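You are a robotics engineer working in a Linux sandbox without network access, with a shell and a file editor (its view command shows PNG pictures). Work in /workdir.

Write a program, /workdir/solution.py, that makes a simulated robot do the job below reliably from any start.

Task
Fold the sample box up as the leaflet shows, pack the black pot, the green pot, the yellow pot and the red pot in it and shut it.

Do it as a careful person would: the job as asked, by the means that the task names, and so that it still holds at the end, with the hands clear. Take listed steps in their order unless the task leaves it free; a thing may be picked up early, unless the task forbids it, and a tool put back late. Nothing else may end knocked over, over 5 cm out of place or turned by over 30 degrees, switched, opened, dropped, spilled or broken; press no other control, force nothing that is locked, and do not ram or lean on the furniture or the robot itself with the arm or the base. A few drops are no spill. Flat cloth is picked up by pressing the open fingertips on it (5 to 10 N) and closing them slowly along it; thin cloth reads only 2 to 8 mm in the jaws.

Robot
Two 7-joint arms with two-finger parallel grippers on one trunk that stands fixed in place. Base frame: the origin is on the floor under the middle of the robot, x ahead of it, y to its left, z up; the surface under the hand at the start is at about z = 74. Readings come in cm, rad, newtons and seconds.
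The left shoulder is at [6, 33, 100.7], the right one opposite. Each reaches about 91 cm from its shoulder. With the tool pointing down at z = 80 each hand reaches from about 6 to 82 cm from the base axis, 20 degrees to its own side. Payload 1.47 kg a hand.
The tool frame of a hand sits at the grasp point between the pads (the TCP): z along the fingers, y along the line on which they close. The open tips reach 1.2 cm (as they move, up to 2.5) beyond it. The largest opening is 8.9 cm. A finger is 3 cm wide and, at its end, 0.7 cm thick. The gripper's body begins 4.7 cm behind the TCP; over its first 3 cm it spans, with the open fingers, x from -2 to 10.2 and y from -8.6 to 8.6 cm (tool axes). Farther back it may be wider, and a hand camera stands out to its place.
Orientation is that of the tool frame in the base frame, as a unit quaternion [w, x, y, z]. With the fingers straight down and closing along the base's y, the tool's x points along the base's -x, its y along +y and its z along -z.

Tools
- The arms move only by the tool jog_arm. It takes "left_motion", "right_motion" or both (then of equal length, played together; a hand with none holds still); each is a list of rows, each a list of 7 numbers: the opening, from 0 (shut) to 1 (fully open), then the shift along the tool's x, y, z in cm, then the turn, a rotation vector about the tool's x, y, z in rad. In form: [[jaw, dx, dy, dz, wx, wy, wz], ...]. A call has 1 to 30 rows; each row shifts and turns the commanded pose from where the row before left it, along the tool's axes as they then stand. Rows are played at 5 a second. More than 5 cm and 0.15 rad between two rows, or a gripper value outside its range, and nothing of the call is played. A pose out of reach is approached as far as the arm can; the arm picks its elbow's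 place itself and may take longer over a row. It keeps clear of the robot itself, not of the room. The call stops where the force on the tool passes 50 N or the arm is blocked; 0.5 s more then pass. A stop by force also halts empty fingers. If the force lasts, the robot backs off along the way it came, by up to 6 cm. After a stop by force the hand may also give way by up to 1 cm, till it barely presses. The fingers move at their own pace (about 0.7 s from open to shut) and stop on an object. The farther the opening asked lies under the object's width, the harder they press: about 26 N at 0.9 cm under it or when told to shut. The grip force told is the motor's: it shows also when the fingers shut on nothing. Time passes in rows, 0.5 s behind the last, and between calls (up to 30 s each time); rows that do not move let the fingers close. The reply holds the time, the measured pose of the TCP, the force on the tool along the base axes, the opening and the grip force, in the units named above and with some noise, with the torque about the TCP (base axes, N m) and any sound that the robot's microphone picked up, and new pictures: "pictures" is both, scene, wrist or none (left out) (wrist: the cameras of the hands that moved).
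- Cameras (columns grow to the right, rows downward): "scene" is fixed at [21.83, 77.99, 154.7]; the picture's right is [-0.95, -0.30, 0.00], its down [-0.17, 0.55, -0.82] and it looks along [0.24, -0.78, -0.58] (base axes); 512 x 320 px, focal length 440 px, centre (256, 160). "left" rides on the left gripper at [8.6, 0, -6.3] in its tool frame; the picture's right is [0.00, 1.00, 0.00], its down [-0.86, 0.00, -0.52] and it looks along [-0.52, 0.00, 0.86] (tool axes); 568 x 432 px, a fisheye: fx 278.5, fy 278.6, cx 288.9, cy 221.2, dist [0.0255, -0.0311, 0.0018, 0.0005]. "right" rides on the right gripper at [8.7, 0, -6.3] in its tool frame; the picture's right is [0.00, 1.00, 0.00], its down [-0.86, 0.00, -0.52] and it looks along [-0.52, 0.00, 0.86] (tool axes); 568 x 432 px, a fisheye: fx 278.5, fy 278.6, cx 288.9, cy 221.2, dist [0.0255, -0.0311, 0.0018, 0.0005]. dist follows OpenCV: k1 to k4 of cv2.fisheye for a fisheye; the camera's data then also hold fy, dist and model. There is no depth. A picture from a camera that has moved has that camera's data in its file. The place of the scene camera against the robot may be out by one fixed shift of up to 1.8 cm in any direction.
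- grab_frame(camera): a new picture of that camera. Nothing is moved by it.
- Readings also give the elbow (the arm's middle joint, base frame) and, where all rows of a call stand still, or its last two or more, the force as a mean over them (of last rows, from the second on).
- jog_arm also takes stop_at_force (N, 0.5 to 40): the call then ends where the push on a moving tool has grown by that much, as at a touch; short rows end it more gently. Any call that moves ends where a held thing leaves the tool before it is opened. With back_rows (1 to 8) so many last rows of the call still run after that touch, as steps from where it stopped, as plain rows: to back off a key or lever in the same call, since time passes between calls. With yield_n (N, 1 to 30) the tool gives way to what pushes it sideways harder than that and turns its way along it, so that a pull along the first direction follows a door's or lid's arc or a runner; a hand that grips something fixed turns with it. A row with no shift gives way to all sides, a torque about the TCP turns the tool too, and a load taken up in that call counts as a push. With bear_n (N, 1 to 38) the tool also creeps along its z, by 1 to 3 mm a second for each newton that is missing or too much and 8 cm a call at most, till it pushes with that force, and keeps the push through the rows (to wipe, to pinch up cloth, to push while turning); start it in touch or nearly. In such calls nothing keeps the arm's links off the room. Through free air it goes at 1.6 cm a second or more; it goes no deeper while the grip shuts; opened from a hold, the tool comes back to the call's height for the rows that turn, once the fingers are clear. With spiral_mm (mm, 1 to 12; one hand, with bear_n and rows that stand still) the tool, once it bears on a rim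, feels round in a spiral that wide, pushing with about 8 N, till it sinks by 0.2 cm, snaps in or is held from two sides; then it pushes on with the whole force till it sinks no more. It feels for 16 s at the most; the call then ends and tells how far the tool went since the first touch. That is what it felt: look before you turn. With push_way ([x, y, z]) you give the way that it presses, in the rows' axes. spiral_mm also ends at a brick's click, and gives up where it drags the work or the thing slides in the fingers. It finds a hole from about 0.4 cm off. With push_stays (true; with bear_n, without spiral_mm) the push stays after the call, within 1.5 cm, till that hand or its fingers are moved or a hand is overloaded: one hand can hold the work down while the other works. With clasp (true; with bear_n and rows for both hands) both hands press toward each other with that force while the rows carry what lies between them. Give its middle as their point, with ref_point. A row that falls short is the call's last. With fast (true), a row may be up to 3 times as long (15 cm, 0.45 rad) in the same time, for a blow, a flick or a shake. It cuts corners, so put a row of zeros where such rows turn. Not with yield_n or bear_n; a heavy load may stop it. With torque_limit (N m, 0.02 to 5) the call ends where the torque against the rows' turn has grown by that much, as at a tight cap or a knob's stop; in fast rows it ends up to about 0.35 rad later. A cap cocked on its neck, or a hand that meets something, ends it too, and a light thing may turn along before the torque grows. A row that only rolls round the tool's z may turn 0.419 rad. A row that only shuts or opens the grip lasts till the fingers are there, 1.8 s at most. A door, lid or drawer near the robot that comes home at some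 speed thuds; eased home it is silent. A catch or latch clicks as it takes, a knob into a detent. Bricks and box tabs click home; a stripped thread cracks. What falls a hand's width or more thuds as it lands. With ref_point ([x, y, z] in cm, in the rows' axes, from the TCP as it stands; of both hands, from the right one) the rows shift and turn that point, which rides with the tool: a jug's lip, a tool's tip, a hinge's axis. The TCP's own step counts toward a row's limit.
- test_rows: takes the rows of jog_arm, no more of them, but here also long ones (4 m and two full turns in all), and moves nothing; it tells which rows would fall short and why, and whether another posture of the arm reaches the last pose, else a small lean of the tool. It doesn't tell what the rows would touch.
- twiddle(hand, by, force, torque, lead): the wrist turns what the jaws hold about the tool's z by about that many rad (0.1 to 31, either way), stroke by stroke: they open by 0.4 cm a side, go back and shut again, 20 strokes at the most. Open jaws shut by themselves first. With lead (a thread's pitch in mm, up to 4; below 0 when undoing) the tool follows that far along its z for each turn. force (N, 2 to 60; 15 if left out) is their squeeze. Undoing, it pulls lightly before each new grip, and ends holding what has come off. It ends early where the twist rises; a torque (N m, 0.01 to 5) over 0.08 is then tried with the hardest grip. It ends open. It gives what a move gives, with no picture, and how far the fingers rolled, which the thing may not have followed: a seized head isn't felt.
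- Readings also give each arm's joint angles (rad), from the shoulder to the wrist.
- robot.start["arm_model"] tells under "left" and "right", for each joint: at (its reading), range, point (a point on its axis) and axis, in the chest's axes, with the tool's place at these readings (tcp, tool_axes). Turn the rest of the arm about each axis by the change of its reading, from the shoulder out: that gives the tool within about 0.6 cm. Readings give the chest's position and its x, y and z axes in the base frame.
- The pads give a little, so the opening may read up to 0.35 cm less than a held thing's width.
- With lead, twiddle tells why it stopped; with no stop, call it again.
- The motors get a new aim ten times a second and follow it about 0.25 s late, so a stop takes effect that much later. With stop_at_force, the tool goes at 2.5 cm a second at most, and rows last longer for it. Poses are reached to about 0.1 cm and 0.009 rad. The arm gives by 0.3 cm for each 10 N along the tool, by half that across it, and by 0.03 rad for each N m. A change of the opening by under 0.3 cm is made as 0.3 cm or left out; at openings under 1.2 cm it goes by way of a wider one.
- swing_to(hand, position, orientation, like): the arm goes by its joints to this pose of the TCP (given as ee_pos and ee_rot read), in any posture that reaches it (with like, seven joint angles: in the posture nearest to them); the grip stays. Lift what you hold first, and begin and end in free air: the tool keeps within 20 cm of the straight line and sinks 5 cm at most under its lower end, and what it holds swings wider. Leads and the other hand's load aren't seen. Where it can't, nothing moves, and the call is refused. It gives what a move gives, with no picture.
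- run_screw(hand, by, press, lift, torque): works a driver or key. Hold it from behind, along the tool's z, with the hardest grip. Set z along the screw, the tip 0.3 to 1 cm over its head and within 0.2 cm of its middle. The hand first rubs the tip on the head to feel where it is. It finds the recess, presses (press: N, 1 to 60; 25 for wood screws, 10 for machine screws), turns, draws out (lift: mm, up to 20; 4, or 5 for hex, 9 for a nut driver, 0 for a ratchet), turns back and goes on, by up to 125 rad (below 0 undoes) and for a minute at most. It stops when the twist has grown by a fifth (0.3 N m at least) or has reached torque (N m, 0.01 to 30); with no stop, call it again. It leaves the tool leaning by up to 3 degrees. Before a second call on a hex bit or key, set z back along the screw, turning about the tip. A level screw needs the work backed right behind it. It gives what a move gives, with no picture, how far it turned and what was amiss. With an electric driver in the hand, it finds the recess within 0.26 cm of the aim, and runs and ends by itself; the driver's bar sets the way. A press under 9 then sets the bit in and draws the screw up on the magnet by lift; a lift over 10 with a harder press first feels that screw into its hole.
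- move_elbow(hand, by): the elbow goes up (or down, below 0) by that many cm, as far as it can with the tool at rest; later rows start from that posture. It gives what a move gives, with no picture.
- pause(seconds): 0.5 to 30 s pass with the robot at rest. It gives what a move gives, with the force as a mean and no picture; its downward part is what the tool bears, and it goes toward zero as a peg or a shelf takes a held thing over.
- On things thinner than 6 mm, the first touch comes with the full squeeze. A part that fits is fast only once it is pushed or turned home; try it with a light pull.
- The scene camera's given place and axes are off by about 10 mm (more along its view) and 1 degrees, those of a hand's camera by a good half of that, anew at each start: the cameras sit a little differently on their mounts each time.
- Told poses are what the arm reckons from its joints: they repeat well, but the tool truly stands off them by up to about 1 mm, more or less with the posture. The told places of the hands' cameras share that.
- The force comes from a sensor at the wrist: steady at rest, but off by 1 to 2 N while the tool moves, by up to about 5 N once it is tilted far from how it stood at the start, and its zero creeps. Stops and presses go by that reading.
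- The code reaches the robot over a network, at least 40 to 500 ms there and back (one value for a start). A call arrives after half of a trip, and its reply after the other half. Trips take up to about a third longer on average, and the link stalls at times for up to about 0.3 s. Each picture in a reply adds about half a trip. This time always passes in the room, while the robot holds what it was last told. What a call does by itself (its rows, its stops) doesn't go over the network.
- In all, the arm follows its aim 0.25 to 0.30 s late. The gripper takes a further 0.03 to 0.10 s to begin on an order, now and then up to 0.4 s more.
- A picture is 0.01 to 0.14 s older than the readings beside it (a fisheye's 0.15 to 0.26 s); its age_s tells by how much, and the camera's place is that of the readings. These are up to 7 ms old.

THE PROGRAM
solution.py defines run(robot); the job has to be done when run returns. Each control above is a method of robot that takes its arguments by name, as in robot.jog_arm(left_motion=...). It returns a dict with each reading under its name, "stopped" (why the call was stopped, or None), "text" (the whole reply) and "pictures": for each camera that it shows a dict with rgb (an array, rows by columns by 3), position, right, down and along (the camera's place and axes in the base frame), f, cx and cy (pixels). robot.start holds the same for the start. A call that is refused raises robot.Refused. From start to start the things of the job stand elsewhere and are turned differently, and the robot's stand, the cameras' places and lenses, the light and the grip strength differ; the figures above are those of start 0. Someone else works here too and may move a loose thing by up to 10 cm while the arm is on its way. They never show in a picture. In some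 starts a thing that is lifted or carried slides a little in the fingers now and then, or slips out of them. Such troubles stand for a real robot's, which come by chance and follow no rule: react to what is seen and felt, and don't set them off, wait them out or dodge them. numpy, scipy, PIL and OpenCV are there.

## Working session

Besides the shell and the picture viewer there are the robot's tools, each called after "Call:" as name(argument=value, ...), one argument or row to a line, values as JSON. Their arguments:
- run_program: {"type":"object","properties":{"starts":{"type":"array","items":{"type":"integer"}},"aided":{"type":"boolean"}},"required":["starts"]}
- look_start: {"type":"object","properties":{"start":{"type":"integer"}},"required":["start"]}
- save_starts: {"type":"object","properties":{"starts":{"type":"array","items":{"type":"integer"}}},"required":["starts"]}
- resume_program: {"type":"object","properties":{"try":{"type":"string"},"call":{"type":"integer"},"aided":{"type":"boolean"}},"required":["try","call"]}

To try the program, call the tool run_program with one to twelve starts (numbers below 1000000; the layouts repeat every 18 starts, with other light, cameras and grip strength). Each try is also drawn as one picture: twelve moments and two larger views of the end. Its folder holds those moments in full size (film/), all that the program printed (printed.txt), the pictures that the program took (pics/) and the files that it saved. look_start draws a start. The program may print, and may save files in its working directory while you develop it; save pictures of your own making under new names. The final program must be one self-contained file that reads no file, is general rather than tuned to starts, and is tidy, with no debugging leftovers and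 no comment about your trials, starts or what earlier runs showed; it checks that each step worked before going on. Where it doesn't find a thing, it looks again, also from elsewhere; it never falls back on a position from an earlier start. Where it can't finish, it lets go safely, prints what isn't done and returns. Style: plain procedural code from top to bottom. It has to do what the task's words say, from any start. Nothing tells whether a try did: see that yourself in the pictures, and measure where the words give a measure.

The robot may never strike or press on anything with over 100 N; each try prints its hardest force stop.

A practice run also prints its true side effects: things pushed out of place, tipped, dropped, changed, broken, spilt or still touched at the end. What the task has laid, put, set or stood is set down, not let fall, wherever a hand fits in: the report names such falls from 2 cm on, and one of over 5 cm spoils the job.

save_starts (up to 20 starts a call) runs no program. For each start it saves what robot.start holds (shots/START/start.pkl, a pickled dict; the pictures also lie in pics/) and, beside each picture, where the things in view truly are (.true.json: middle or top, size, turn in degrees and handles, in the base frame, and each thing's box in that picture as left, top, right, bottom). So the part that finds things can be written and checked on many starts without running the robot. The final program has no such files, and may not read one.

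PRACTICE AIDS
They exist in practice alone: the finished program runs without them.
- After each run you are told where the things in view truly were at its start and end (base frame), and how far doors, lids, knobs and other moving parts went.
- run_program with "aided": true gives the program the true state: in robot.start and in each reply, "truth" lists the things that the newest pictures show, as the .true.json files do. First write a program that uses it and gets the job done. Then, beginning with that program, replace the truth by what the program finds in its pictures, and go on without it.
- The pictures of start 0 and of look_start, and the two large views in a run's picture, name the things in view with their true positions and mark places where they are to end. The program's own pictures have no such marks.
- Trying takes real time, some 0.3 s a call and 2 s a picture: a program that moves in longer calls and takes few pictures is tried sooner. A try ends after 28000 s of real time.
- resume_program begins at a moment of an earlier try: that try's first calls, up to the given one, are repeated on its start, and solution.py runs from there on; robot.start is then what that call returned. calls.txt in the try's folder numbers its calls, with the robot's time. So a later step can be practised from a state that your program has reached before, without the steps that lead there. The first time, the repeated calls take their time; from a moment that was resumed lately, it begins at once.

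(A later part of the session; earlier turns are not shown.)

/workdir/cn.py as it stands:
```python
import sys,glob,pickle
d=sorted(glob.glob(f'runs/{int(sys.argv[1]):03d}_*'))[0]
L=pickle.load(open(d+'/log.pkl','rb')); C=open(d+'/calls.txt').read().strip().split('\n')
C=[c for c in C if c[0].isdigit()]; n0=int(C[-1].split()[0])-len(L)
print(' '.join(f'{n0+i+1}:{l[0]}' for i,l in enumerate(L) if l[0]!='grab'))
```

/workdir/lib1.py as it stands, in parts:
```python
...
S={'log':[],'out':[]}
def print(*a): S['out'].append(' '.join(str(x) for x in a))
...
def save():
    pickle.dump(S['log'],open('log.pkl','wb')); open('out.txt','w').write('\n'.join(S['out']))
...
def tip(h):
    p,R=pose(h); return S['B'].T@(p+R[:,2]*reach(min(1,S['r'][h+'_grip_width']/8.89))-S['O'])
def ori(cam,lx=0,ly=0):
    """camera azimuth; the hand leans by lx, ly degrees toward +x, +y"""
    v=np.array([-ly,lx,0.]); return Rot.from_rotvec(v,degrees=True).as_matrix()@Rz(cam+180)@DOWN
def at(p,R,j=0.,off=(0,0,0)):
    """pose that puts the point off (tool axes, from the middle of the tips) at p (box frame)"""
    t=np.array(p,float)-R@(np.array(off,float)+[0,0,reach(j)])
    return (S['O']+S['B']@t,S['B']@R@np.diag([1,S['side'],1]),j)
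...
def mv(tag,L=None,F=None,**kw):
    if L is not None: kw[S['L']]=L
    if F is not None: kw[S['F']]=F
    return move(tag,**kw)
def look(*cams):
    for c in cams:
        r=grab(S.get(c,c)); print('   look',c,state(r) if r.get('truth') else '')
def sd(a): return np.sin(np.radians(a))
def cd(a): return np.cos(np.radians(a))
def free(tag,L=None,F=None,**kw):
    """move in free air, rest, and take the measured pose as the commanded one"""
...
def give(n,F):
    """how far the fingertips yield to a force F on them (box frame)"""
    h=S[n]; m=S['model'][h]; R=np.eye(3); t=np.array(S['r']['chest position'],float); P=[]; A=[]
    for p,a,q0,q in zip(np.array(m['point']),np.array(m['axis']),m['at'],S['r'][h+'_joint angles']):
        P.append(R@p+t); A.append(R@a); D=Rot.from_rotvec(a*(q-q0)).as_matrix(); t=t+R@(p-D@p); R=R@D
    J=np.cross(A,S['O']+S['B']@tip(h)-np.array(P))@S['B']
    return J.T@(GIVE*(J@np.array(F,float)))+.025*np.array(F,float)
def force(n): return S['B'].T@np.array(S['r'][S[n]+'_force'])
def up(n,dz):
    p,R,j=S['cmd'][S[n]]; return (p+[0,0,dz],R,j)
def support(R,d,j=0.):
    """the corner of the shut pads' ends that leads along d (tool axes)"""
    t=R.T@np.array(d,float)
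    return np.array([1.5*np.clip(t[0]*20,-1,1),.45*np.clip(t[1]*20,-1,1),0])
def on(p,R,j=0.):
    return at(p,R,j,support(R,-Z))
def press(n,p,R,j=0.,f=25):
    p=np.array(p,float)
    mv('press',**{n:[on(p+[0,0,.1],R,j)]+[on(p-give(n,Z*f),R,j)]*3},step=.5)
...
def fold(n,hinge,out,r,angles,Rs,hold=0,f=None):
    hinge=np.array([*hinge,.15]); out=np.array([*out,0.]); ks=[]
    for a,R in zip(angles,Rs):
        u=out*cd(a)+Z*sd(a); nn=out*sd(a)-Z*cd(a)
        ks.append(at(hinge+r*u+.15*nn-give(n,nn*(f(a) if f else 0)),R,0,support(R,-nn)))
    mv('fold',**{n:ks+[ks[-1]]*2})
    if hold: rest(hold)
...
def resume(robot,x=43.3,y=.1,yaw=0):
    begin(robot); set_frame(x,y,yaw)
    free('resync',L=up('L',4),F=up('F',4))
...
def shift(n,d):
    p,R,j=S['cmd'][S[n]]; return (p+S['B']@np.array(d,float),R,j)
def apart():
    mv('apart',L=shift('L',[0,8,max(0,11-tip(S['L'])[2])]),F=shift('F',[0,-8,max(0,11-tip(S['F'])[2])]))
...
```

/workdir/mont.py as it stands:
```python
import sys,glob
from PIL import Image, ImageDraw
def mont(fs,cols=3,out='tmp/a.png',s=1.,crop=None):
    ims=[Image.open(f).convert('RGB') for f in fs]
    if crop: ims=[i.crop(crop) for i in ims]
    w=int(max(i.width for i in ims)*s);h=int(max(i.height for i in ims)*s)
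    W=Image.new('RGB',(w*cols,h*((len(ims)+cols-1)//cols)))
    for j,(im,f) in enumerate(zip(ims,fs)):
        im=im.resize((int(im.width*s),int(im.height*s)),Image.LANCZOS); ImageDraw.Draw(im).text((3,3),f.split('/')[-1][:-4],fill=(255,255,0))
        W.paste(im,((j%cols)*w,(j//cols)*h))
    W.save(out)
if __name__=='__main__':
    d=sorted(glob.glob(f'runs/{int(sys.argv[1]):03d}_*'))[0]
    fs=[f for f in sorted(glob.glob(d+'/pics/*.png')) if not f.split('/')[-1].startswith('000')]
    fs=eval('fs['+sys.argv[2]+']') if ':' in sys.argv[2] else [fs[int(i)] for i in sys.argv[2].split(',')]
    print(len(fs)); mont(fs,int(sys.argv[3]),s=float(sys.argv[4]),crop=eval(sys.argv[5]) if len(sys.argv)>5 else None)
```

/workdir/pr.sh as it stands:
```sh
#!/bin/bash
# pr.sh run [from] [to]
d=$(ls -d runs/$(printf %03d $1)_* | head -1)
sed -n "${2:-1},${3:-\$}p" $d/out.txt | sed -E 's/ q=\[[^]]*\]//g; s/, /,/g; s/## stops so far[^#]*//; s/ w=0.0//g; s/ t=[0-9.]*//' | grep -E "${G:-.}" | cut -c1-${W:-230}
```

```bash
cd /workdir && G='look|lift1|fold|STOP|##|press' ./pr.sh 30 | sed -E 's/s[RL]=[0-9]* //g; s/e[RL][FB]=[0-9]* //g'; python3 cn.py 30
```

```text
4 press | r tip=[2.08,23.52,0.62] e=[0.41,0.74,2.29] 1.9 F=[-1.9,0.2,25.9]
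8 lift1 | l tip=[-10.93,23.39,3.48] e=[-0.17,-0.02,-0.07] 0.7 F=[-5.3,1.5,-1.1]
   look scene iw=92 wR=94 box=[0.0,0.0,0.2],0.0,0
11 fold | l tip=[-5.96,22.3,1.36] e=[0.03,-0.12,0.0] 0.3 F=[0.0,0.3,-0.1]
   look L iw=92 wR=94 box=[0.0,0.0,0.2],0.0,0
13 fold | l tip=[-9.87,23.04,3.14] e=[0.03,-0.12,-0.03] 0.2 F=[0.1,0.2,-0.2]
   look scene wt=87 wR=94 box=[0.0,0.0,0.2],0.0,0
17 press | r tip=[-0.01,20.34,0.32] e=[0.59,0.72,2.16] 1.9 F=[0.0,1.2,24.4]
21 lift1 | l tip=[-0.15,33.32,3.42] e=[0.01,0.18,0.14] 0.2 F=[0.5,3.6,1.3]
   look scene iw=92 flap=84 wR=94 box=[0.0,0.0,0.2],0.0,0
24 fold | l tip=[-0.05,30.04,2.85] e=[0.02,0.09,0.15] 0.1 F=[0.6,3.0,0.7]
   look L iw=92 flap=122 wR=94 box=[0.0,0.0,0.2],0.0,0
25 fold | l tip=[-0.06,33.19,2.72] e=[-0.06,0.0,0.05] 0.2 F=[0.1,0.5,0.0]
   look scene wt=87 flap=63 wR=94 box=[0.0,0.0,0.2],0.0,0
135:resync 136:apart 137:over 138:press 139:feel 140:lift0 141:lift0 142:lift1 143:lift2 144:lift3 146:fold 147:rest 149:fold 150:off 152:apart 153:over 154:press 155:feel 156:lift0 157:lift0 158:lift1 159:lift2 160:lift3 162:fold 164:fold 165:off
```

```bash
cd /workdir && ./pr.sh 30 3 12 | sed -E 's/s[RL]=[0-9]* //g; s/e[RL][FB]=[0-9]* //g'; python3 - <<'EOF'
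from mont import mont
import glob
fs=sorted(glob.glob('runs/030_start6/film/*.png'))
print(fs)
mont(fs[2:8],3,s=.9)
EOF
```

```text
3 over | l tip=[-12.19,23.56,1.57] e=[-0.07,0.06,0.07] 0.5 F=[0.0,0.1,0.1] | r tip=[2.2,23.53,1.89] e=[0.03,-0.05,-0.08] 0.1 F=[-0.2,-0.3,0.8]
4 press | r tip=[2.08,23.52,0.62] e=[0.41,0.74,2.29] 1.9 F=[-1.9,0.2,25.9]
5 feel | l tip=[-12.06,23.47,0.29] e=[0.11,-0.06,0.23] 0.5 F=[-1.5,0.8,8.2]
6 lift0 | l tip=[-14.06,23.39,0.11] e=[-0.02,-0.1,0.02] 0.3 F=[0.1,0.3,0.0]
7 lift0 | l tip=[-13.29,23.43,0.03] e=[-0.55,0.07,0.04] 0.6 F=[-13.6,2.8,11.2]
8 lift1 | l tip=[-10.93,23.39,3.48] e=[-0.17,-0.02,-0.07] 0.7 F=[-5.3,1.5,-1.1]
9 lift2 | l tip=[-13.97,23.37,0.73] e=[-0.03,-0.12,0.03] 0.3 F=[0.2,0.0,0.0]
10 lift3 | l tip=[-10.22,23.59,2.63] e=[-0.65,0.15,-0.34] 1.5 F=[-16.0,2.4,-1.1]
   look scene iw=92 wR=94 box=[0.0,0.0,0.2],0.0,0
11 fold | l tip=[-5.96,22.3,1.36] e=[0.03,-0.12,0.0] 0.3 F=[0.0,0.3,-0.1]
['runs/030_start6/film/00_254s.png', 'runs/030_start6/film/01_269s.png', 'runs/030_start6/film/02_283s.png', 'runs/030_start6/film/03_295s.png', 'runs/030_start6/film/04_310s.png', 'runs/030_start6/film/05_319s.png', 'runs/030_start6/film/06_319s.png', 'runs/030_start6/film/07_330s.png', 'runs/030_start6/film/08_348s.png', 'runs/030_start6/film/09_353s.png', 'runs/030_start6/film/10_361s.png', 'runs/030_start6/film/11_361s.png']
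```

View /workdir/tmp/a.png

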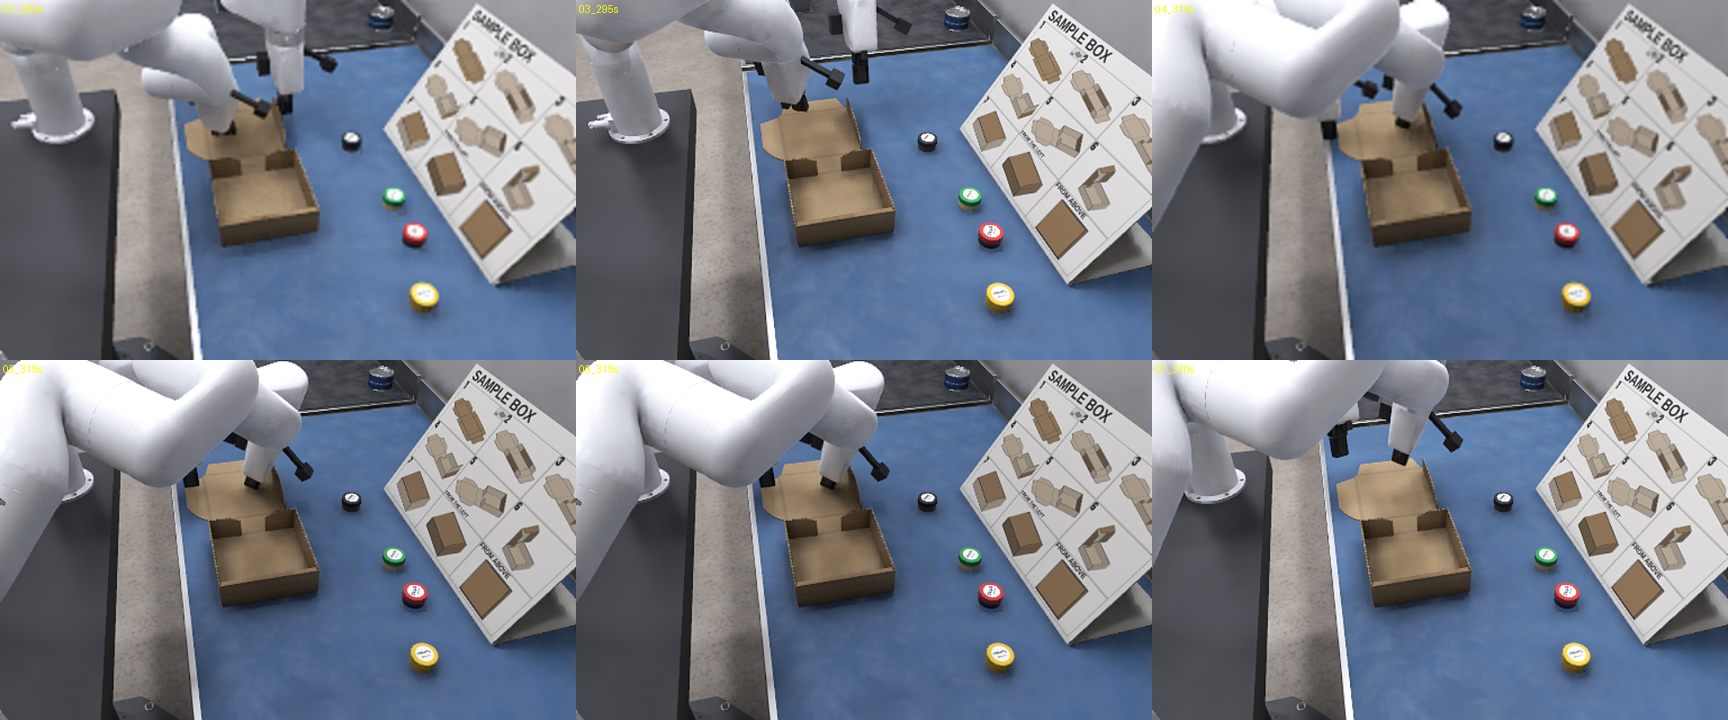

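```bash
cd /workdir && cat >> lib1.py <<'EOF'
def lift(n,hinge,out,width,R,f=11,upto=60,drop=1.4,last=True,Ra=None):
    hinge=np.array([*hinge,0.]); out=np.array([*out,0.]); Ra=Ra or (lambda a:R)
    P=lambda w,z,d=0,R=R:at(hinge+out*w+Z*z+d,R,0,support(R,-out))
    mv('feel',**{n:[P(width-1.5,.5)]+[P(width-1.5,.3,-give(n,6*Z))]*3},step=1)
    z0=tip(S[n])[2]-.2
    mv('lift0',**{n:[P(width-1.5,z0+.7),P(width+.6,z0+.7)]+[P(width+.6,z0)]*3},step=1)
    z1=2*z0-tip(S[n])[2]; F0=force(n)
    for w in (width,width-.25,width-.5):
        mv('edge',**{n:[P(w+.2,z1),P(w,z1),P(w,z1,-give(n,out*3))]+[P(w,z1,-give(n,out*6))]*3},step=.5)
        if (force(n)-F0)@out>3: break
    hinge=hinge+out*((tip(S[n])-hinge)@out-1.5-width); print('   edge',hinge.round(2))
    d=-give(n,out*f)-.25*Z
    mv('lift0',**{n:[P(width,z1,d)]*3},step=.5)
    arc=[P(width*cd(a),z0-.3+width*sd(a),-give(n,f*(out*cd(a*.5)+Z*sd(a*.5))),Ra(a)) for a in np.linspace(0,upto,16)[1:]]
    mv('lift1',**{n:arc+arc[-1:]})
    assert force(n)@out>1.5
    R=Ra(upto)
    mv('lift2',**{n:[P(width*.8,width*sd(upto)-.5,0,R),P(width+.4,width*sd(upto)-.5,0,R),P(width+.4,.7,0,R),P(width+.4,.7,0,R)]},step=1.5)
    if last: mv('lift3',**{n:[P(width*cd(a),max(.7,width*sd(a)-drop),-give(n,5*out),Ra(max(a,upto))) for a in np.linspace(22,80,11)]})
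def wing(s,W,H,amax=162,y=23.5,hx=4.2):
    w=1 if W=='L' else -1
    Rw=ori(0); Rh=ori(-30*w,-10*s,-20*w); out=np.array([s,0.]); off=support(Rw,[-s,0,0])
    a=at([s*11,y,9],Rw,0,off); b=at([s*10.6,y,1.5],Rw,0,off)
    apart()
    free('over',**{W:[at([s*11,y+8*w,11],Rw,0,off),a,a,b],H:[on([-hx*s,y-9*w,11],Rh),on([-hx*s,y-9*w,11],Rh),on([-hx*s,y-w,9],Rh),on([-hx*s,y-w,1.5],Rh)]})
    press(H,[-hx*s,y-w,0.3],Rh)
    Ra=lambda a:ori(w*(s<0)*np.interp(a,[30,80],[0,30]),0,w*np.interp(a,[60,100],[0,15]))
    lift(W,(7.72*s,y),out,4.33,Rw,f=12,Ra=Ra); look('scene')
    A=np.linspace(90,amax,13); Rs=[Ra(a) for a in A]
    fold(W,(7.72*s,y),out,3.0,A,Rs,hold=3,f=lambda a:5); look(W)
    fold(W,(7.72*s,y),out,3.0,[140,120,100,80],[Rs[-1]]*4)
    mv('off',**{W:up(W,7),H:up(H,9)}); look('scene')
def lidpt(bw,lid,d,flap=0,r=0):
    """point on the outer face: d along the lid, then r along the flap"""
    u=lambda a:np.array([0,cd(a),sd(a)])
    return np.array([0,8.66,.15])+5.1*u(bw)+d*u(bw+lid)+r*u(bw+lid+flap)+.15*u(bw+lid+flap-90)
def raise_lid():
    R=ori(90); Rh=ori(0,0,-25); off=support(R,[0,-1,0]); P=lambda p:at(p,R,0,off)
    apart()
    free('over',L=[P([0,36,11]),P([0,34,9]),P([0,34,2])],F=[on([0,-3,11],Rh),on([0,-3,4],Rh),on([0,-3,1.5],Rh)])
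    press('F',[0,-3,.3],Rh)
    mv('raise',L=[P([0,32.5,2]),P([0,31,2])]+[P(lidpt(a*.75,a*.25,16.31,80,2)) for a in range(0,41,4)]); look('scene')
    mv('raise',L=[P(lidpt(a*.75,a*.25,16.31,80,2)) for a in range(44,81,4)]); look('scene')
    mv('raise',L=[P(lidpt(a*.75,a*.25,16.31,80,2)) for a in range(84,121,4)]); look('scene')
    mv('raise',L=[P(lidpt(a*.75,a*.25,16.31,70,2)+[0,1,1]) for a in range(110,39,-10)]); look('scene')
EOF
cat lib1.py > solution.py && cat >> solution.py <<'EOF'
def run(robot):
  try:
    resume(robot); L,F=S['L'],S['F']
    wing(-1,'L','F'); raise_lid()
  finally: save()
EOF
```

```text
(no output)
```

Call:
resume_program(
  try="030_start6",
  call=166,
  aided=true,
)

```text
start 6: the program crashed; ended at 382 s after 9 calls; force stops 0; side effects: sb box lid is still touched; picture: runs/031_start6/film.png
truly, at the start (base frame, cm): sample box middle [43.3, 0.1, 74.1], turned 0.0 degrees; black pot middle [64.6, 12.4, 75.2], turned 44.0 degrees; sample box inside top [43.3, 0.3, 74.3], turned 0.0 degrees; green pot middle [66.7, -5.2, 75.2], turned 45.0 degrees; yellow pot middle [63.0, -26.1, 75.2], turned 1.0 degrees; red pot middle [66.8, -14.3, 75.2], turned 59.0 degrees; sample box inner wall middle [43.3, -16.9, 74.1], turned to -0.0 degrees (shut 90.0, open 0.0); sample box wall top middle [43.3, -14.0, 74.1], turned to -0.0 degrees (shut 90.0, open 0.0); sample box front wall middle [43.3, -11.1, 74.1], turned to -0.0 degrees (shut 90.0, open 0.0); sample box left front ear middle [32.6, -11.1, 74.1], turned to -0.0 degrees (shut 90.0, open 0.0); sample box right front ear middle [54.0, -11.2, 74.1], turned to -0.0 degrees (shut 90.0, open 0.0); sample box left back ear middle [32.6, 11.3, 74.1], turned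 to 0.0 degrees (shut 90.0, open 0.0); sample box back wall middle [43.3, 11.3, 74.1], turned to -0.0 degrees (shut 90.0, open 0.0); sample box left lid wing middle [33.7, 22.4, 74.1], turned to 0.0 degrees (shut 90.0, open 0.0); sample box lid middle [43.4, 22.0, 74.1], turned to 0.0 degrees (shut 90.0, open 0.0); sample box left side middle [32.6, 0.1, 74.1], turned to -0.0 degrees (shut 90.0, open 0.0)
truly, at the end (base frame, cm): sample box middle [43.2, 0.1, 74.2], turned -1.0 degrees; black pot middle [64.6, 12.4, 75.2], turned 44.0 degrees; sample box inside top [43.2, 0.3, 74.3], turned -1.0 degrees; green pot middle [66.7, -5.2, 75.2], turned 45.0 degrees; yellow pot middle [63.0, -26.1, 75.2], turned 1.0 degrees; red pot middle [66.8, -14.3, 75.2], turned 59.0 degrees; sample box right lid wing middle [51.1, 22.3, 76.1], turned to 93.9 degrees (shut 90.0, open 0.0); sample box lid middle [43.6, 22.1, 74.1], turned to 0.1 degrees (shut 90.0, open 0.0); sample box left lid wing middle [33.9, 22.6, 74.3], turned to 5.4 degrees (shut 90.0, open 0.0); sample box lid flap middle [43.7, 31.2, 76.0], turned to 63.3 degrees (shut 90.0, open 0.0); sample box back wall middle [43.4, 11.4, 74.1], turned to -0.1 degrees (shut 90.0, open 0.0); sample box right back ear middle [48.7, 8.4, 76.7], turned to 90.3 degrees (shut 90.0, open 0.0); sample box left back ear middle [38.0, 8.4, 76.7], turned to 92.7 degrees (shut 90.0, open 0.0); sample box right side middle [51.4, 0.0, 76.7], turned to 89.0 degrees (shut 90.0, open 0.0); sample box left side middle [35.1, 0.3, 76.7], turned to 89.2 degrees (shut 90.0, open 0.0); sample box inner wall middle [43.1, -7.8, 76.8], turned to 92.4 degrees (shut 90.0, open 0.0)
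truly, parts that move: sample box inner wall turns from 90 (shut) to 0 (open) degrees: -0 at the start, -0 to 92.4 on the way, 92.4 at the end; sample box wall top turns from 90 (shut) to 0 (open) degrees: -0 at the start, -0 to 86.8 on the way, 86.8 at the end; sample box front wall turns from 90 (shut) to 0 (open) degrees: -0 at the start, -0 to -0 on the way, -0 at the end; sample box left front ear turns from 90 (shut) to 0 (open) degrees: -0 at the start, -0 to -0 on the way, -0 at the end; sample box right front ear turns from 90 (shut) to 0 (open) degrees: -0 at the start, -0 to -0 on the way, -0 at the end; sample box left back ear turns from 90 (shut) to 0 (open) degrees: 0 at the start, 0 to 92.7 on the way, 92.7 at the end; sample box back wall turns from 90 (shut) to 0 (open) degrees: -0 at the start, -0.2 to -0 on the way, -0.1 at the end; sample box left lid wing turns from 90 (shut) to 0 (open) degrees: 0 at the start, -0.1 to 5.4 on the way, 5.4 at the end
Traceback (most recent call last):
  File "solution.py", line 303, in run
    wing(-1,'L','F'); raise_lid()
    ~~~~^^^^^^^^^^^^
  File "solution.py", line 282, in wing
    lift(W,(7.72*s,y),out,4.33,Rw,f=12,Ra=Ra); look('scene')
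    ~~~~^^^^^^^^^^^^^^^^^^^^^^^^^^^^^^^^^^^^^
  File "solution.py", line 270, in lift
    assert force(n)@out>1.5
           ^^^^^^^^^^^^^^^^
AssertionError
```

```bash
cd /workdir && G='look|edge|lift|fold|STOP|##|raise' ./pr.sh 31 | sed -E 's/s[RL]=[0-9]* //g; s/e[RL][FB]=[0-9]* //g'; python3 cn.py 31
```

```text
6 lift0 | l tip=[-14.13,23.5,0.07] e=[0.01,-0.01,-0.02] 0.4 F=[0.5,0.1,-0.1]
7 edge | l tip=[-13.28,23.5,0.14] e=[-0.14,0.06,-0.1] 0.3 F=[-3.0,0.9,0.4]
   edge [-7.45 23.5   0.  ]
8 lift0 | l tip=[-13.27,23.55,0.06] e=[-0.78,0.16,-0.07] 1.2 F=[-18.1,0.4,10.2]
9 lift1 | l tip=[-10.49,23.4,3.54] e=[0.09,0.01,-0.01] 0.1 F=[0.2,0.2,0.0]
167:resync 168:apart 169:over 170:press 171:feel 172:lift0 173:edge 174:lift0 175:lift1
```

```bash
cd /workdir && python3 - <<'EOF'
s=open('lib1.py').read()
i=s.rindex('def lift('); j=s.rindex('def wing(')
s=s[:i]+'''def lift(n,hinge,out,width,R,f=15,upto=60,drop=1.4,last=True,Ra=None):
    hinge=np.array([*hinge,0.]); out=np.array([*out,0.]); Ra=Ra or (lambda a:R)
    P=lambda w,z,d=0,R=R:at(hinge+out*w+Z*z+d,R,0,support(R,-out))
    mv('feel',**{n:[P(width-1.5,.5)]+[P(width-1.5,.3,-give(n,6*Z))]*3},step=1)
    z0=tip(S[n])[2]-.2
    mv('lift0',**{n:[P(width-1.5,z0+.7),P(width+.6,z0+.7)]+[P(width+.6,z0)]*3},step=1)
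    z1=2*z0-tip(S[n])[2]; F0=force(n)
    for w in (width,width-.25,width-.5):
        mv('edge',**{n:[P(w+.2,z1),P(w,z1),P(w,z1,-give(n,out*3))]+[P(w,z1,-give(n,out*6))]*3},step=.5)
        if (force(n)-F0)@out>3: break
    hinge=hinge+out*((tip(S[n])-hinge)@out-1.5-width); print('   edge',hinge.round(2))
    mv('lift0',**{n:[P(width,z1,-give(n,out*f*.6)-.25*Z)]*3},step=.5)
    def arc(A):
        ks=[]
        for a in A:
            u=out*cd(a)+Z*sd(a); t=out*sd(a)-Z*cd(a)
            ks.append(P(width*cd(a),z1-.3+width*sd(a),-give(n,f*u+min(4,a/4)*t),Ra(a)))
        mv('lift1',**{n:ks+ks[-1:]*2}); look(n)
    arc([0,4,8]); arc([12,16,20]); arc([24,28,32]); arc(np.linspace(36,upto,7))
    assert force(n)@out>1.5
    R=Ra(upto)
    mv('lift2',**{n:[P(width*.8,width*sd(upto)-.5,0,R),P(width+.4,width*sd(upto)-.5,0,R),P(width+.4,.7,0,R),P(width+.4,.7,0,R)]},step=1.5)
    if last: mv('lift3',**{n:[P(width*cd(a),max(.7,width*sd(a)-drop),-give(n,5*out),Ra(max(a,upto))) for a in np.linspace(22,80,11)]})
'''+s[j:].replace('f=12,Ra','Ra').replace('0.3],Rh)\n    Ra','0.3],Rh,f=30)\n    Ra')
open('lib1.py','w').write(s)
EOF
cat lib1.py > solution.py && cat >> solution.py <<'EOF'
def run(robot):
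  try:
    resume(robot); L,F=S['L'],S['F']
    wing(-1,'L','F'); raise_lid()
  finally: save()
EOF
```

```text
(no output)
```

Call:
resume_program(
  try="030_start6",
  call=166,
  aided=true,
)

```text
start 6: the program crashed; ended at 388 s after 16 calls; force stops 0; side effects: sb box lid is still touched; picture: runs/032_start6/film.png
truly, at the start (base frame, cm): sample box middle [43.3, 0.1, 74.1], turned 0.0 degrees; black pot middle [64.6, 12.4, 75.2], turned 44.0 degrees; sample box inside top [43.3, 0.3, 74.3], turned 0.0 degrees; green pot middle [66.7, -5.2, 75.2], turned 45.0 degrees; yellow pot middle [63.0, -26.1, 75.2], turned 1.0 degrees; red pot middle [66.8, -14.3, 75.2], turned 59.0 degrees; sample box inner wall middle [43.3, -16.9, 74.1], turned to -0.0 degrees (shut 90.0, open 0.0); sample box wall top middle [43.3, -14.0, 74.1], turned to -0.0 degrees (shut 90.0, open 0.0); sample box front wall middle [43.3, -11.1, 74.1], turned to -0.0 degrees (shut 90.0, open 0.0); sample box left front ear middle [32.6, -11.1, 74.1], turned to -0.0 degrees (shut 90.0, open 0.0); sample box right front ear middle [54.0, -11.2, 74.1], turned to -0.0 degrees (shut 90.0, open 0.0); sample box left back ear middle [32.6, 11.3, 74.1], turned to 0.0 degrees (shut 90.0, open 0.0); sample box back wall middle [43.3, 11.3, 74.1], turned to -0.0 degrees (shut 90.0, open 0.0); sample box left lid wing middle [33.7, 22.4, 74.1], turned to 0.0 degrees (shut 90.0, open 0.0); sample box lid middle [43.4, 22.0, 74.1], turned to 0.0 degrees (shut 90.0, open 0.0); sample box left side middle [32.6, 0.1, 74.1], turned to -0.0 degrees (shut 90.0, open 0.0)
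truly, at the end (base frame, cm): sample box middle [43.3, 0.1, 74.2], turned -1.0 degrees; black pot middle [64.6, 12.4, 75.2], turned 44.0 degrees; sample box inside top [43.3, 0.3, 74.3], turned -1.0 degrees; green pot middle [66.7, -5.2, 75.2], turned 45.0 degrees; yellow pot middle [63.0, -26.1, 75.2], turned 1.0 degrees; red pot middle [66.8, -14.3, 75.2], turned 59.0 degrees; sample box right lid wing middle [51.2, 22.3, 76.1], turned to 93.9 degrees (shut 90.0, open 0.0); sample box lid middle [43.6, 22.1, 74.1], turned to 0.1 degrees (shut 90.0, open 0.0); sample box left lid wing middle [33.9, 22.5, 74.4], turned to 7.4 degrees (shut 90.0, open 0.0); sample box lid flap middle [43.8, 31.1, 76.0], turned to 63.3 degrees (shut 90.0, open 0.0); sample box back wall middle [43.4, 11.4, 74.1], turned to -0.1 degrees (shut 90.0, open 0.0); sample box right back ear middle [48.7, 8.4, 76.7], turned to 90.3 degrees (shut 90.0, open 0.0); sample box left back ear middle [38.1, 8.4, 76.7], turned to 92.7 degrees (shut 90.0, open 0.0); sample box right side middle [51.5, 0.0, 76.7], turned to 89.0 degrees (shut 90.0, open 0.0); sample box left side middle [35.1, 0.3, 76.7], turned to 89.2 degrees (shut 90.0, open 0.0); sample box inner wall middle [43.1, -7.8, 76.8], turned to 92.5 degrees (shut 90.0, open 0.0)
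truly, parts that move: sample box inner wall turns from 90 (shut) to 0 (open) degrees: -0 at the start, -0 to 92.5 on the way, 92.5 at the end; sample box wall top turns from 90 (shut) to 0 (open) degrees: -0 at the start, -0 to 86.8 on the way, 86.7 at the end; sample box front wall turns from 90 (shut) to 0 (open) degrees: -0 at the start, -0 to -0 on the way, -0 at the end; sample box left front ear turns from 90 (shut) to 0 (open) degrees: -0 at the start, -0 to -0 on the way, -0 at the end; sample box right front ear turns from 90 (shut) to 0 (open) degrees: -0 at the start, -0 to -0 on the way, -0 at the end; sample box left back ear turns from 90 (shut) to 0 (open) degrees: 0 at the start, 0 to 92.7 on the way, 92.7 at the end; sample box back wall turns from 90 (shut) to 0 (open) degrees: -0 at the start, -0.1 to -0 on the way, -0.1 at the end; sample box left lid wing turns from 90 (shut) to 0 (open) degrees: 0 at the start, -0.1 to 25.8 on the way, 7.4 at the end
Traceback (most recent call last):
  File "solution.py", line 307, in run
    wing(-1,'L','F'); raise_lid()
    ~~~~^^^^^^^^^^^^
  File "solution.py", line 286, in wing
    lift(W,(7.72*s,y),out,4.33,Rw,Ra=Ra); look('scene')
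    ~~~~^^^^^^^^^^^^^^^^^^^^^^^^^^^^^^^^
  File "solution.py", line 274, in lift
    assert force(n)@out>1.5
           ^^^^^^^^^^^^^^^^
AssertionError
```

```bash
cd /workdir && G='look|edge|lift|fold|STOP|##|raise' ./pr.sh 32 | sed -E 's/s[RL]=[0-9]* //g; s/e[RL][FB]=[0-9]* //g'; python3 cn.py 32
```

```text
6 lift0 | l tip=[-14.1,23.53,0.11] e=[0.04,0.02,0.02] 0.4 F=[0.4,0.0,0.0]
7 edge | l tip=[-13.28,23.49,0.1] e=[-0.14,0.05,-0.1] 0.3 F=[-4.0,-1.7,0.5]
   edge [-7.45 23.5   0.  ]
8 lift0 | l tip=[-13.27,23.53,0.04] e=[-0.59,0.12,0.02] 0.8 F=[-16.4,0.0,11.4]
9 lift1 | l tip=[-13.25,23.54,0.29] e=[-1.0,0.19,-0.42] 1.6 F=[-16.8,-1.3,-0.5]
   look L wt=87 flap=63 wR=94 wL=3 box=[0.0,0.0,0.2],0.0,0
10 lift1 | l tip=[-13.08,23.62,1.06] e=[-1.04,0.26,-0.49] 1.8 F=[-17.9,-1.0,-1.0]
   look L wt=87 flap=63 wR=94 wL=13 box=[0.0,0.0,0.2],-1.0,0
11 lift1 | l tip=[-12.7,23.69,1.93] e=[-0.93,0.15,-0.3] 1.6 F=[-19.4,-3.0,3.0]
   look L wt=87 flap=63 wR=94 wL=26 box=[0.0,0.0,0.2],-1.0,0
12 lift1 | l tip=[-10.65,23.51,3.32] e=[0.02,0.08,-0.02] 0.3 F=[0.2,0.2,-0.2]
   look L iw=92 flap=63 wR=94 wL=7 box=[0.0,0.0,0.2],-1.0,0
167:resync 168:apart 169:over 170:press 171:feel 172:lift0 173:edge 174:lift0 175:lift1 177:lift1 179:lift1 181:lift1
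```

```bash
cd /workdir && python3 - <<'EOF'
s=open('lib1.py').read()
s=s.replace("-give(n,f*u+min(4,a/4)*t),Ra(a)))","-give(n,f*u+min(4,a/4)*t)))").replace("def lift(n,hinge,out,width,R,f=15,upto=60","def lift(n,hinge,out,width,R,f=13,upto=54")
s=s.replace("    R=Ra(upto)\n    mv('lift2',**{n:[P(width*.8,width*sd(upto)-.5,0,R),","    R0=R; R=Ra(upto)\n    mv('lift2',**{n:[P(width*.8,width*sd(upto)-.5),P(width+.4,width*sd(upto)-.5),")
open('lib1.py','w').write(s)
EOF
cat lib1.py > solution.py && cat >> solution.py <<'EOF'
def run(robot):
  try:
    resume(robot); L,F=S['L'],S['F']
    wing(-1,'L','F'); raise_lid()
  finally: save()
EOF
```

```text
(no output)
```

Call:
resume_program(
  try="030_start6",
  call=166,
  aided=true,
)

```text
start 6: the program ran to its end; ended at 423 s after 36 calls; force stops 1, the hardest at 52 N; side effects: sb box roll is still touched; picture: runs/033_start6/film.png
truly, at the start (base frame, cm): sample box middle [43.3, 0.1, 74.1], turned 0.0 degrees; black pot middle [64.6, 12.4, 75.2], turned 44.0 degrees; sample box inside top [43.3, 0.3, 74.3], turned 0.0 degrees; green pot middle [66.7, -5.2, 75.2], turned 45.0 degrees; yellow pot middle [63.0, -26.1, 75.2], turned 1.0 degrees; red pot middle [66.8, -14.3, 75.2], turned 59.0 degrees; sample box inner wall middle [43.3, -16.9, 74.1], turned to -0.0 degrees (shut 90.0, open 0.0); sample box wall top middle [43.3, -14.0, 74.1], turned to -0.0 degrees (shut 90.0, open 0.0); sample box front wall middle [43.3, -11.1, 74.1], turned to -0.0 degrees (shut 90.0, open 0.0); sample box left front ear middle [32.6, -11.1, 74.1], turned to -0.0 degrees (shut 90.0, open 0.0); sample box right front ear middle [54.0, -11.2, 74.1], turned to -0.0 degrees (shut 90.0, open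 0.0); sample box left back ear middle [32.6, 11.3, 74.1], turned to 0.0 degrees (shut 90.0, open 0.0); sample box back wall middle [43.3, 11.3, 74.1], turned to -0.0 degrees (shut 90.0, open 0.0); sample box left lid wing middle [33.7, 22.4, 74.1], turned to 0.0 degrees (shut 90.0, open 0.0); sample box lid middle [43.4, 22.0, 74.1], turned to 0.0 degrees (shut 90.0, open 0.0); sample box left side middle [32.6, 0.1, 74.1], turned to -0.0 degrees (shut 90.0, open 0.0)
truly, at the end (base frame, cm): sample box middle [43.3, 0.1, 74.1], turned -1.0 degrees; black pot middle [64.6, 12.4, 75.2], turned 44.0 degrees; sample box inside top [43.3, 0.3, 74.3], turned -1.0 degrees; green pot middle [66.7, -5.2, 75.2], turned 45.0 degrees; yellow pot middle [63.0, -26.1, 75.2], turned 1.0 degrees; red pot middle [66.8, -14.3, 75.2], turned 59.0 degrees; sample box inner wall middle [43.3, -7.9, 76.8], turned to 93.0 degrees (shut 90.0, open 0.0); sample box wall top middle [43.3, -8.2, 79.3], turned to 86.2 degrees (shut 90.0, open 0.0); sample box front wall middle [43.3, -8.6, 76.7], turned to 89.5 degrees (shut 90.0, open 0.0); sample box right front ear middle [48.5, -8.3, 76.7], turned to 89.6 degrees (shut 90.0, open 0.0); sample box left front ear middle [38.0, -8.2, 76.7], turned to 89.6 degrees (shut 90.0, open 0.0); sample box right side middle [51.5, 0.0, 76.7], turned to 89.1 degrees (shut 90.0, open 0.0); sample box left side middle [35.2, 0.2, 76.7], turned to 89.2 degrees (shut 90.0, open 0.0); sample box left back ear middle [38.1, 8.3, 76.7], turned to 92.6 degrees (shut 90.0, open 0.0); sample box right back ear middle [48.8, 8.4, 76.7], turned to 90.2 degrees (shut 90.0, open 0.0); sample box back wall middle [43.5, 11.3, 74.3], turned to 2.4 degrees (shut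 90.0, open 0.0)
truly, parts that move: sample box inner wall turns from 90 (shut) to 0 (open) degrees: -0 at the start, -0 to 93 on the way, 93 at the end; sample box wall top turns from 90 (shut) to 0 (open) degrees: -0 at the start, -0 to 86.8 on the way, 86.2 at the end; sample box front wall turns from 90 (shut) to 0 (open) degrees: -0 at the start, -0 to 90 on the way, 89.5 at the end; sample box left front ear turns from 90 (shut) to 0 (open) degrees: -0 at the start, -0 to 89.6 on the way, 89.6 at the end; sample box right front ear turns from 90 (shut) to 0 (open) degrees: -0 at the start, -0 to 89.6 on the way, 89.6 at the end; sample box left back ear turns from 90 (shut) to 0 (open) degrees: 0 at the start, 0 to 92.7 on the way, 92.6 at the end; sample box back wall turns from 90 (shut) to 0 (open) degrees: -0 at the start, -0.1 to 2.4 on the way, 2.4 at the end; sample box left lid wing turns from 90 (shut) to 0 (open) degrees: 0 at the start, -0.1 to 161.3 on the way, 93.3 at the end
```

```bash
cd /workdir && G='look|edge|lift|fold|STOP|##|raise' ./pr.sh 33 | sed -E 's/s[RL]=[0-9]* //g; s/e[RL][FB]=[0-9]* //g'; python3 cn.py 33
```

```text
6 lift0 | l tip=[-14.14,23.55,0.08] e=[0.0,0.04,-0.01] 0.3 F=[0.5,0.1,0.0]
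7 edge | l tip=[-13.27,23.49,0.13] e=[-0.13,0.05,-0.1] 0.3 F=[-4.2,0.6,-0.2]
   edge [-7.44 23.5   0.  ]
8 lift0 | l tip=[-13.27,23.53,0.04] e=[-0.52,0.1,0.01] 0.8 F=[-13.0,0.3,8.0]
9 lift1 | l tip=[-13.24,23.53,0.3] e=[-0.89,0.15,-0.4] 1.4 F=[-15.3,-1.3,-0.8]
   look L wt=87 flap=63 wR=94 wL=3 box=[0.0,0.0,0.2],0.0,0
10 lift1 | l tip=[-13.1,23.58,1.12] e=[-0.96,0.2,-0.45] 1.7 F=[-16.3,-0.9,-1.5]
   look L wt=87 flap=63 wR=94 wL=14 box=[0.0,0.0,0.2],-1.0,0
11 lift1 | l tip=[-12.79,23.56,1.95] e=[-0.95,0.17,-0.32] 1.5 F=[-18.9,-0.3,3.0]
   look L wt=87 flap=63 wR=94 wL=26 box=[0.0,0.0,0.2],-1.0,0
12 lift1 | l tip=[-11.5,23.59,3.47] e=[-0.55,0.13,0.24] 0.8 F=[-18.5,1.8,16.8]
   look L wt=87 flap=63 wR=94 wL=54 box=[0.0,0.0,0.2],-1.0,0
13 lift2 | l tip=[-13.66,23.58,0.67] e=[0.07,0.02,-0.03] 0.3 F=[0.3,0.2,0.0]
14 lift3 | l tip=[-9.47,23.15,2.93] e=[-0.09,0.06,-0.09] 0.0 F=[-2.9,-0.7,-1.3]
   look scene wt=87 flap=63 wR=94 wL=84 box=[0.0,0.0,0.2],-1.0,0
15 fold | l tip=[-5.94,22.58,1.45] e=[0.06,0.17,0.09] 0.2 F=[-1.9,1.9,3.0]
   look L iw=92 flap=63 wR=94 wL=161 box=[0.0,0.0,0.2],-1.0,0
17 fold | l tip=[-9.82,23.15,3.18] e=[0.08,-0.01,0.01] 0.2 F=[0.3,0.3,-0.1]
   look scene wt=87 flap=63 wR=94 wL=93 box=[0.0,0.0,0.2],-1.0,0
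21 press | r tip=[0.13,-2.83,1.45] e=[0.0,0.0,0.0] 0.0 F=[-0.6,-0.2,1.8] STOP row 9 (right hand): the force on the tool passed its limit at 52 N (t 
22 raise | l tip=[0.01,26.3,14.98] e=[0.0,0.1,-0.01] 0.2 F=[-0.2,1.5,0.1] 
   look scene fw=90 wt=86 iw=93 lid=17 flap=83 box=[0.0,0.0,0.3],-1.0,1
23 raise | l tip=[0.06,13.84,21.5] e=[0.05,0.13,0.05] 0.3 F=[0.2,0.3,-0.2] 
   look scene fw=90 wt=86 iw=93 bw=2 wL=93 box=[0.0,0.0,0.1],-1.0,0
24 raise | l tip=[0.1,0.24,18.82] e=[0.09,0.17,-0.01] 0.2 F=[0.3,0.1,0.1] 
   look scene fw=90 wt=86 iw=93 bw=2 lid=1 box=[0.0,0.0,0.1],-1.0,0
25 raise | l tip=[0.08,27.67,16.14] e=[0.08,0.15,0.03] 0.3 F=[0.3,0.0,0.1] 
   look scene fw=90 wt=86 iw=93 bw=2 flap=63 box=[0.0,0.0,0.1],-1.0,0
167:resync 168:apart 169:over 170:press 171:feel 172:lift0 173:edge 174:lift0 175:lift1 177:lift1 179:lift1 181:lift1 183:lift2 184:lift3 186:fold 187:rest 189:fold 190:off 192:apart 193:over 194:press 195:raise 197:raise 199:raise 201:raise
```

```bash
cd /workdir && cat >> lib1.py <<'EOF'
def raise_lid():
    R=ori(90); Rh=ori(-90,0,-15); off=support(R,[0,-1,0]); P=lambda y,z:at([0,y,z],R,0,off)
    apart()
    free('over',L=[P(36,11),P(34,9),P(34,2),P(34,.5)],F=[on([0,-3,11],Rh),on([0,-1,4],Rh),on([0,-1,1.5],Rh)])
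    press('F',[0,-1,.3],Rh)
    Q=lambda a,r=21.1:P(8.66+r*cd(a),.4+r*sd(a)-np.interp(a,[15,55],[0,2.5]))
    mv('raise',L=[P(32.5,.5),P(31.5,.5),P(30.6,.5),P(30.2,.5)]+[Q(a) for a in range(0,21,2)]); look('scene')
    mv('raise',L=[Q(a) for a in range(24,61,4)]); look('scene')
    mv('raise',L=[Q(a) for a in range(64,101,4)]); look('scene')
    mv('raise',L=[Q(a,23) for a in range(90,39,-10)]); look('scene')
    mv('off',L=shift('L',[0,4,6]),F=up('F',10)); look('scene')
EOF
cat lib1.py > solution.py && cat >> solution.py <<'EOF'
def run(robot):
  try:
    resume(robot,43.3,.1,-.7); L,F=S['L'],S['F']
    raise_lid()
  finally: save()
EOF
```

```text
(no output)
```

Call:
resume_program(
  try="033_start6",
  call=191,
  aided=true,
)

```text
start 6: the program ran to its end; ended at 427 s after 14 calls; force stops 0; side effects: none; picture: runs/034_start6/film.png
truly, at the start (base frame, cm): sample box middle [43.3, 0.1, 74.1], turned 0.0 degrees; black pot middle [64.6, 12.4, 75.2], turned 44.0 degrees; sample box inside top [43.3, 0.3, 74.3], turned 0.0 degrees; green pot middle [66.7, -5.2, 75.2], turned 45.0 degrees; yellow pot middle [63.0, -26.1, 75.2], turned 1.0 degrees; red pot middle [66.8, -14.3, 75.2], turned 59.0 degrees; sample box inner wall middle [43.3, -16.9, 74.1], turned to -0.0 degrees (shut 90.0, open 0.0); sample box wall top middle [43.3, -14.0, 74.1], turned to -0.0 degrees (shut 90.0, open 0.0); sample box front wall middle [43.3, -11.1, 74.1], turned to -0.0 degrees (shut 90.0, open 0.0); sample box left front ear middle [32.6, -11.1, 74.1], turned to -0.0 degrees (shut 90.0, open 0.0); sample box right front ear middle [54.0, -11.2, 74.1], turned to -0.0 degrees (shut 90.0, open 0.0); sample box left back ear middle [32.6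, 11.3, 74.1], turned to 0.0 degrees (shut 90.0, open 0.0); sample box back wall middle [43.3, 11.3, 74.1], turned to -0.0 degrees (shut 90.0, open 0.0); sample box left lid wing middle [33.7, 22.4, 74.1], turned to 0.0 degrees (shut 90.0, open 0.0); sample box lid middle [43.4, 22.0, 74.1], turned to 0.0 degrees (shut 90.0, open 0.0); sample box left side middle [32.6, 0.1, 74.1], turned to -0.0 degrees (shut 90.0, open 0.0)
truly, at the end (base frame, cm): sample box middle [43.3, 0.1, 74.1], turned -1.0 degrees; black pot middle [64.6, 12.4, 75.2], turned 44.0 degrees; sample box inside top [43.3, 0.2, 74.3], turned -1.0 degrees; green pot middle [66.7, -5.2, 75.2], turned 45.0 degrees; yellow pot middle [63.0, -26.1, 75.2], turned 1.0 degrees; red pot middle [66.8, -14.3, 75.2], turned 59.0 degrees; sample box wall top middle [43.2, -8.3, 79.3], turned to 86.7 degrees (shut 90.0, open 0.0); sample box inner wall middle [43.2, -7.9, 76.8], turned to 92.5 degrees (shut 90.0, open 0.0); sample box left side middle [35.1, 0.1, 76.7], turned to 89.2 degrees (shut 90.0, open 0.0); sample box front wall middle [43.2, -8.6, 76.7], turned to 89.4 degrees (shut 90.0, open 0.0); sample box right side middle [51.5, 0.0, 76.7], turned to 89.0 degrees (shut 90.0, open 0.0); sample box left back ear middle [38.1, 8.3, 76.7], turned to 92.7 degrees (shut 90.0, open 0.0); sample box lid flap middle [43.6, 28.8, 82.8], turned to 63.5 degrees (shut 90.0, open 0.0); sample box right back ear middle [48.7, 8.3, 76.7], turned to 90.2 degrees (shut 90.0, open 0.0); sample box back wall middle [43.4, 11.3, 74.1], turned to -0.0 degrees (shut 90.0, open 0.0); sample box right lid wing middle [51.1, 20.7, 79.4], turned to 93.9 degrees (shut 90.0, open 0.0)
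truly, parts that move: sample box inner wall turns from 90 (shut) to 0 (open) degrees: -0 at the start, -0 to 92.5 on the way, 92.5 at the end; sample box wall top turns from 90 (shut) to 0 (open) degrees: -0 at the start, -0 to 86.8 on the way, 86.7 at the end; sample box front wall turns from 90 (shut) to 0 (open) degrees: -0 at the start, -0 to 89.4 on the way, 89.4 at the end; sample box left front ear turns from 90 (shut) to 0 (open) degrees: -0 at the start, -0 to -0 on the way, -0 at the end; sample box right front ear turns from 90 (shut) to 0 (open) degrees: -0 at the start, -0 to -0 on the way, -0 at the end; sample box left back ear turns from 90 (shut) to 0 (open) degrees: 0 at the start, 0 to 92.7 on the way, 92.7 at the end; sample box back wall turns from 90 (shut) to 0 (open) degrees: -0 at the start, -0.1 to 7.6 on the way, -0 at the end; sample box left lid wing turns from 90 (shut) to 0 (open) degrees: 0 at the start, -0.1 to 161.3 on the way, 93.3 at the end
```

```bash
cd /workdir && G='look|press|STOP|##|raise' ./pr.sh 34 | sed -E 's/s[RL]=[0-9]* //g; s/e[RL][FB]=[0-9]* //g'; python3 cn.py 34
```

```text
4 press | r tip=[-0.12,0.39,0.63] e=[0.59,0.49,1.64] 0.8 F=[-0.8,0.8,23.6]
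5 raise | l tip=[0.03,30.29,7.41] e=[0.02,0.29,0.11] 0.3 F=[-0.3,7.0,1.7]
   look scene fw=89 wt=87 iw=92 bw=8 lid=15 flap=80 box=[0.0,0.0,0.1],-1.0,0
6 raise | l tip=[0.02,20.73,16.25] e=[0.02,0.02,0.08] 0.2 F=[-0.2,1.5,1.1]
   look scene fw=89 wt=87 iw=92 bw=6 lid=64 flap=68 box=[0.0,0.0,0.1],-1.0,0
7 raise | l tip=[0.04,6.47,18.71] e=[0.03,-0.03,0.03] 0.2 F=[0.5,0.4,0.1]
   look scene fw=89 wt=87 iw=92 lid=24 wL=93 box=[0.0,0.0,0.1],-1.0,0
8 raise | l tip=[-0.05,27.76,13.66] e=[-0.05,-0.02,0.04] 0.1 F=[0.4,0.0,0.2]
   look scene fw=89 wt=87 iw=92 lid=24 flap=64 box=[0.0,0.0,0.1],-1.0,0
   look scene fw=89 wt=87 iw=92 flap=64 wR=94 box=[0.0,0.0,0.1],-1.0,0
192:resync 193:apart 194:over 195:press 196:raise 198:raise 200:raise 202:raise 204:off
```

```bash
cd /workdir && cat >> lib1.py <<'EOF'
def raise_lid(top=75):
    Rh=ori(-90,0,-15); u=lambda a:np.array([0,cd(a),sd(a)])
    def K(a,T,j,r=1.8,pull=0): return at(np.array([0,8.66,.15])+(21.41+pull)*u(a)+r*u(T),ori(0,0,90-T),j)
    apart()
    free('over',L=[K(0,68,.4,11),K(0,68,.4,6),K(0,68,.4,4),K(0,68,.4)],F=[on([0,-3,11],Rh),on([0,-1,4],Rh),on([0,-1,1.5],Rh)])
    press('F',[0,-1,.3],Rh)
    mv('pinch',L=[K(0,68,0)]*3); look('L')
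    T=lambda a:np.interp(a,[0,45,top],[68,113,122])
    for A in (np.linspace(0,30,11),np.linspace(33,top,15),np.linspace(top,35,10)):
        mv('raise',L=[K(a,T(a),0,pull=.15) for a in A]+[K(A[-1],T(A[-1]),0,pull=.15)]*2); look('scene')
    mv('open',L=[K(35,T(35),.4)]*3+[K(35,T(35),.4,7)],F=up('F',0)); look('scene')
    mv('off',F=up('F',10)); look('scene')
EOF
cat lib1.py > solution.py && cat >> solution.py <<'EOF'
def run(robot):
  try:
    resume(robot,43.3,.1,-.7); L,F=S['L'],S['F']
    raise_lid()
  finally: save()
EOF
```

```text
(no output)
```

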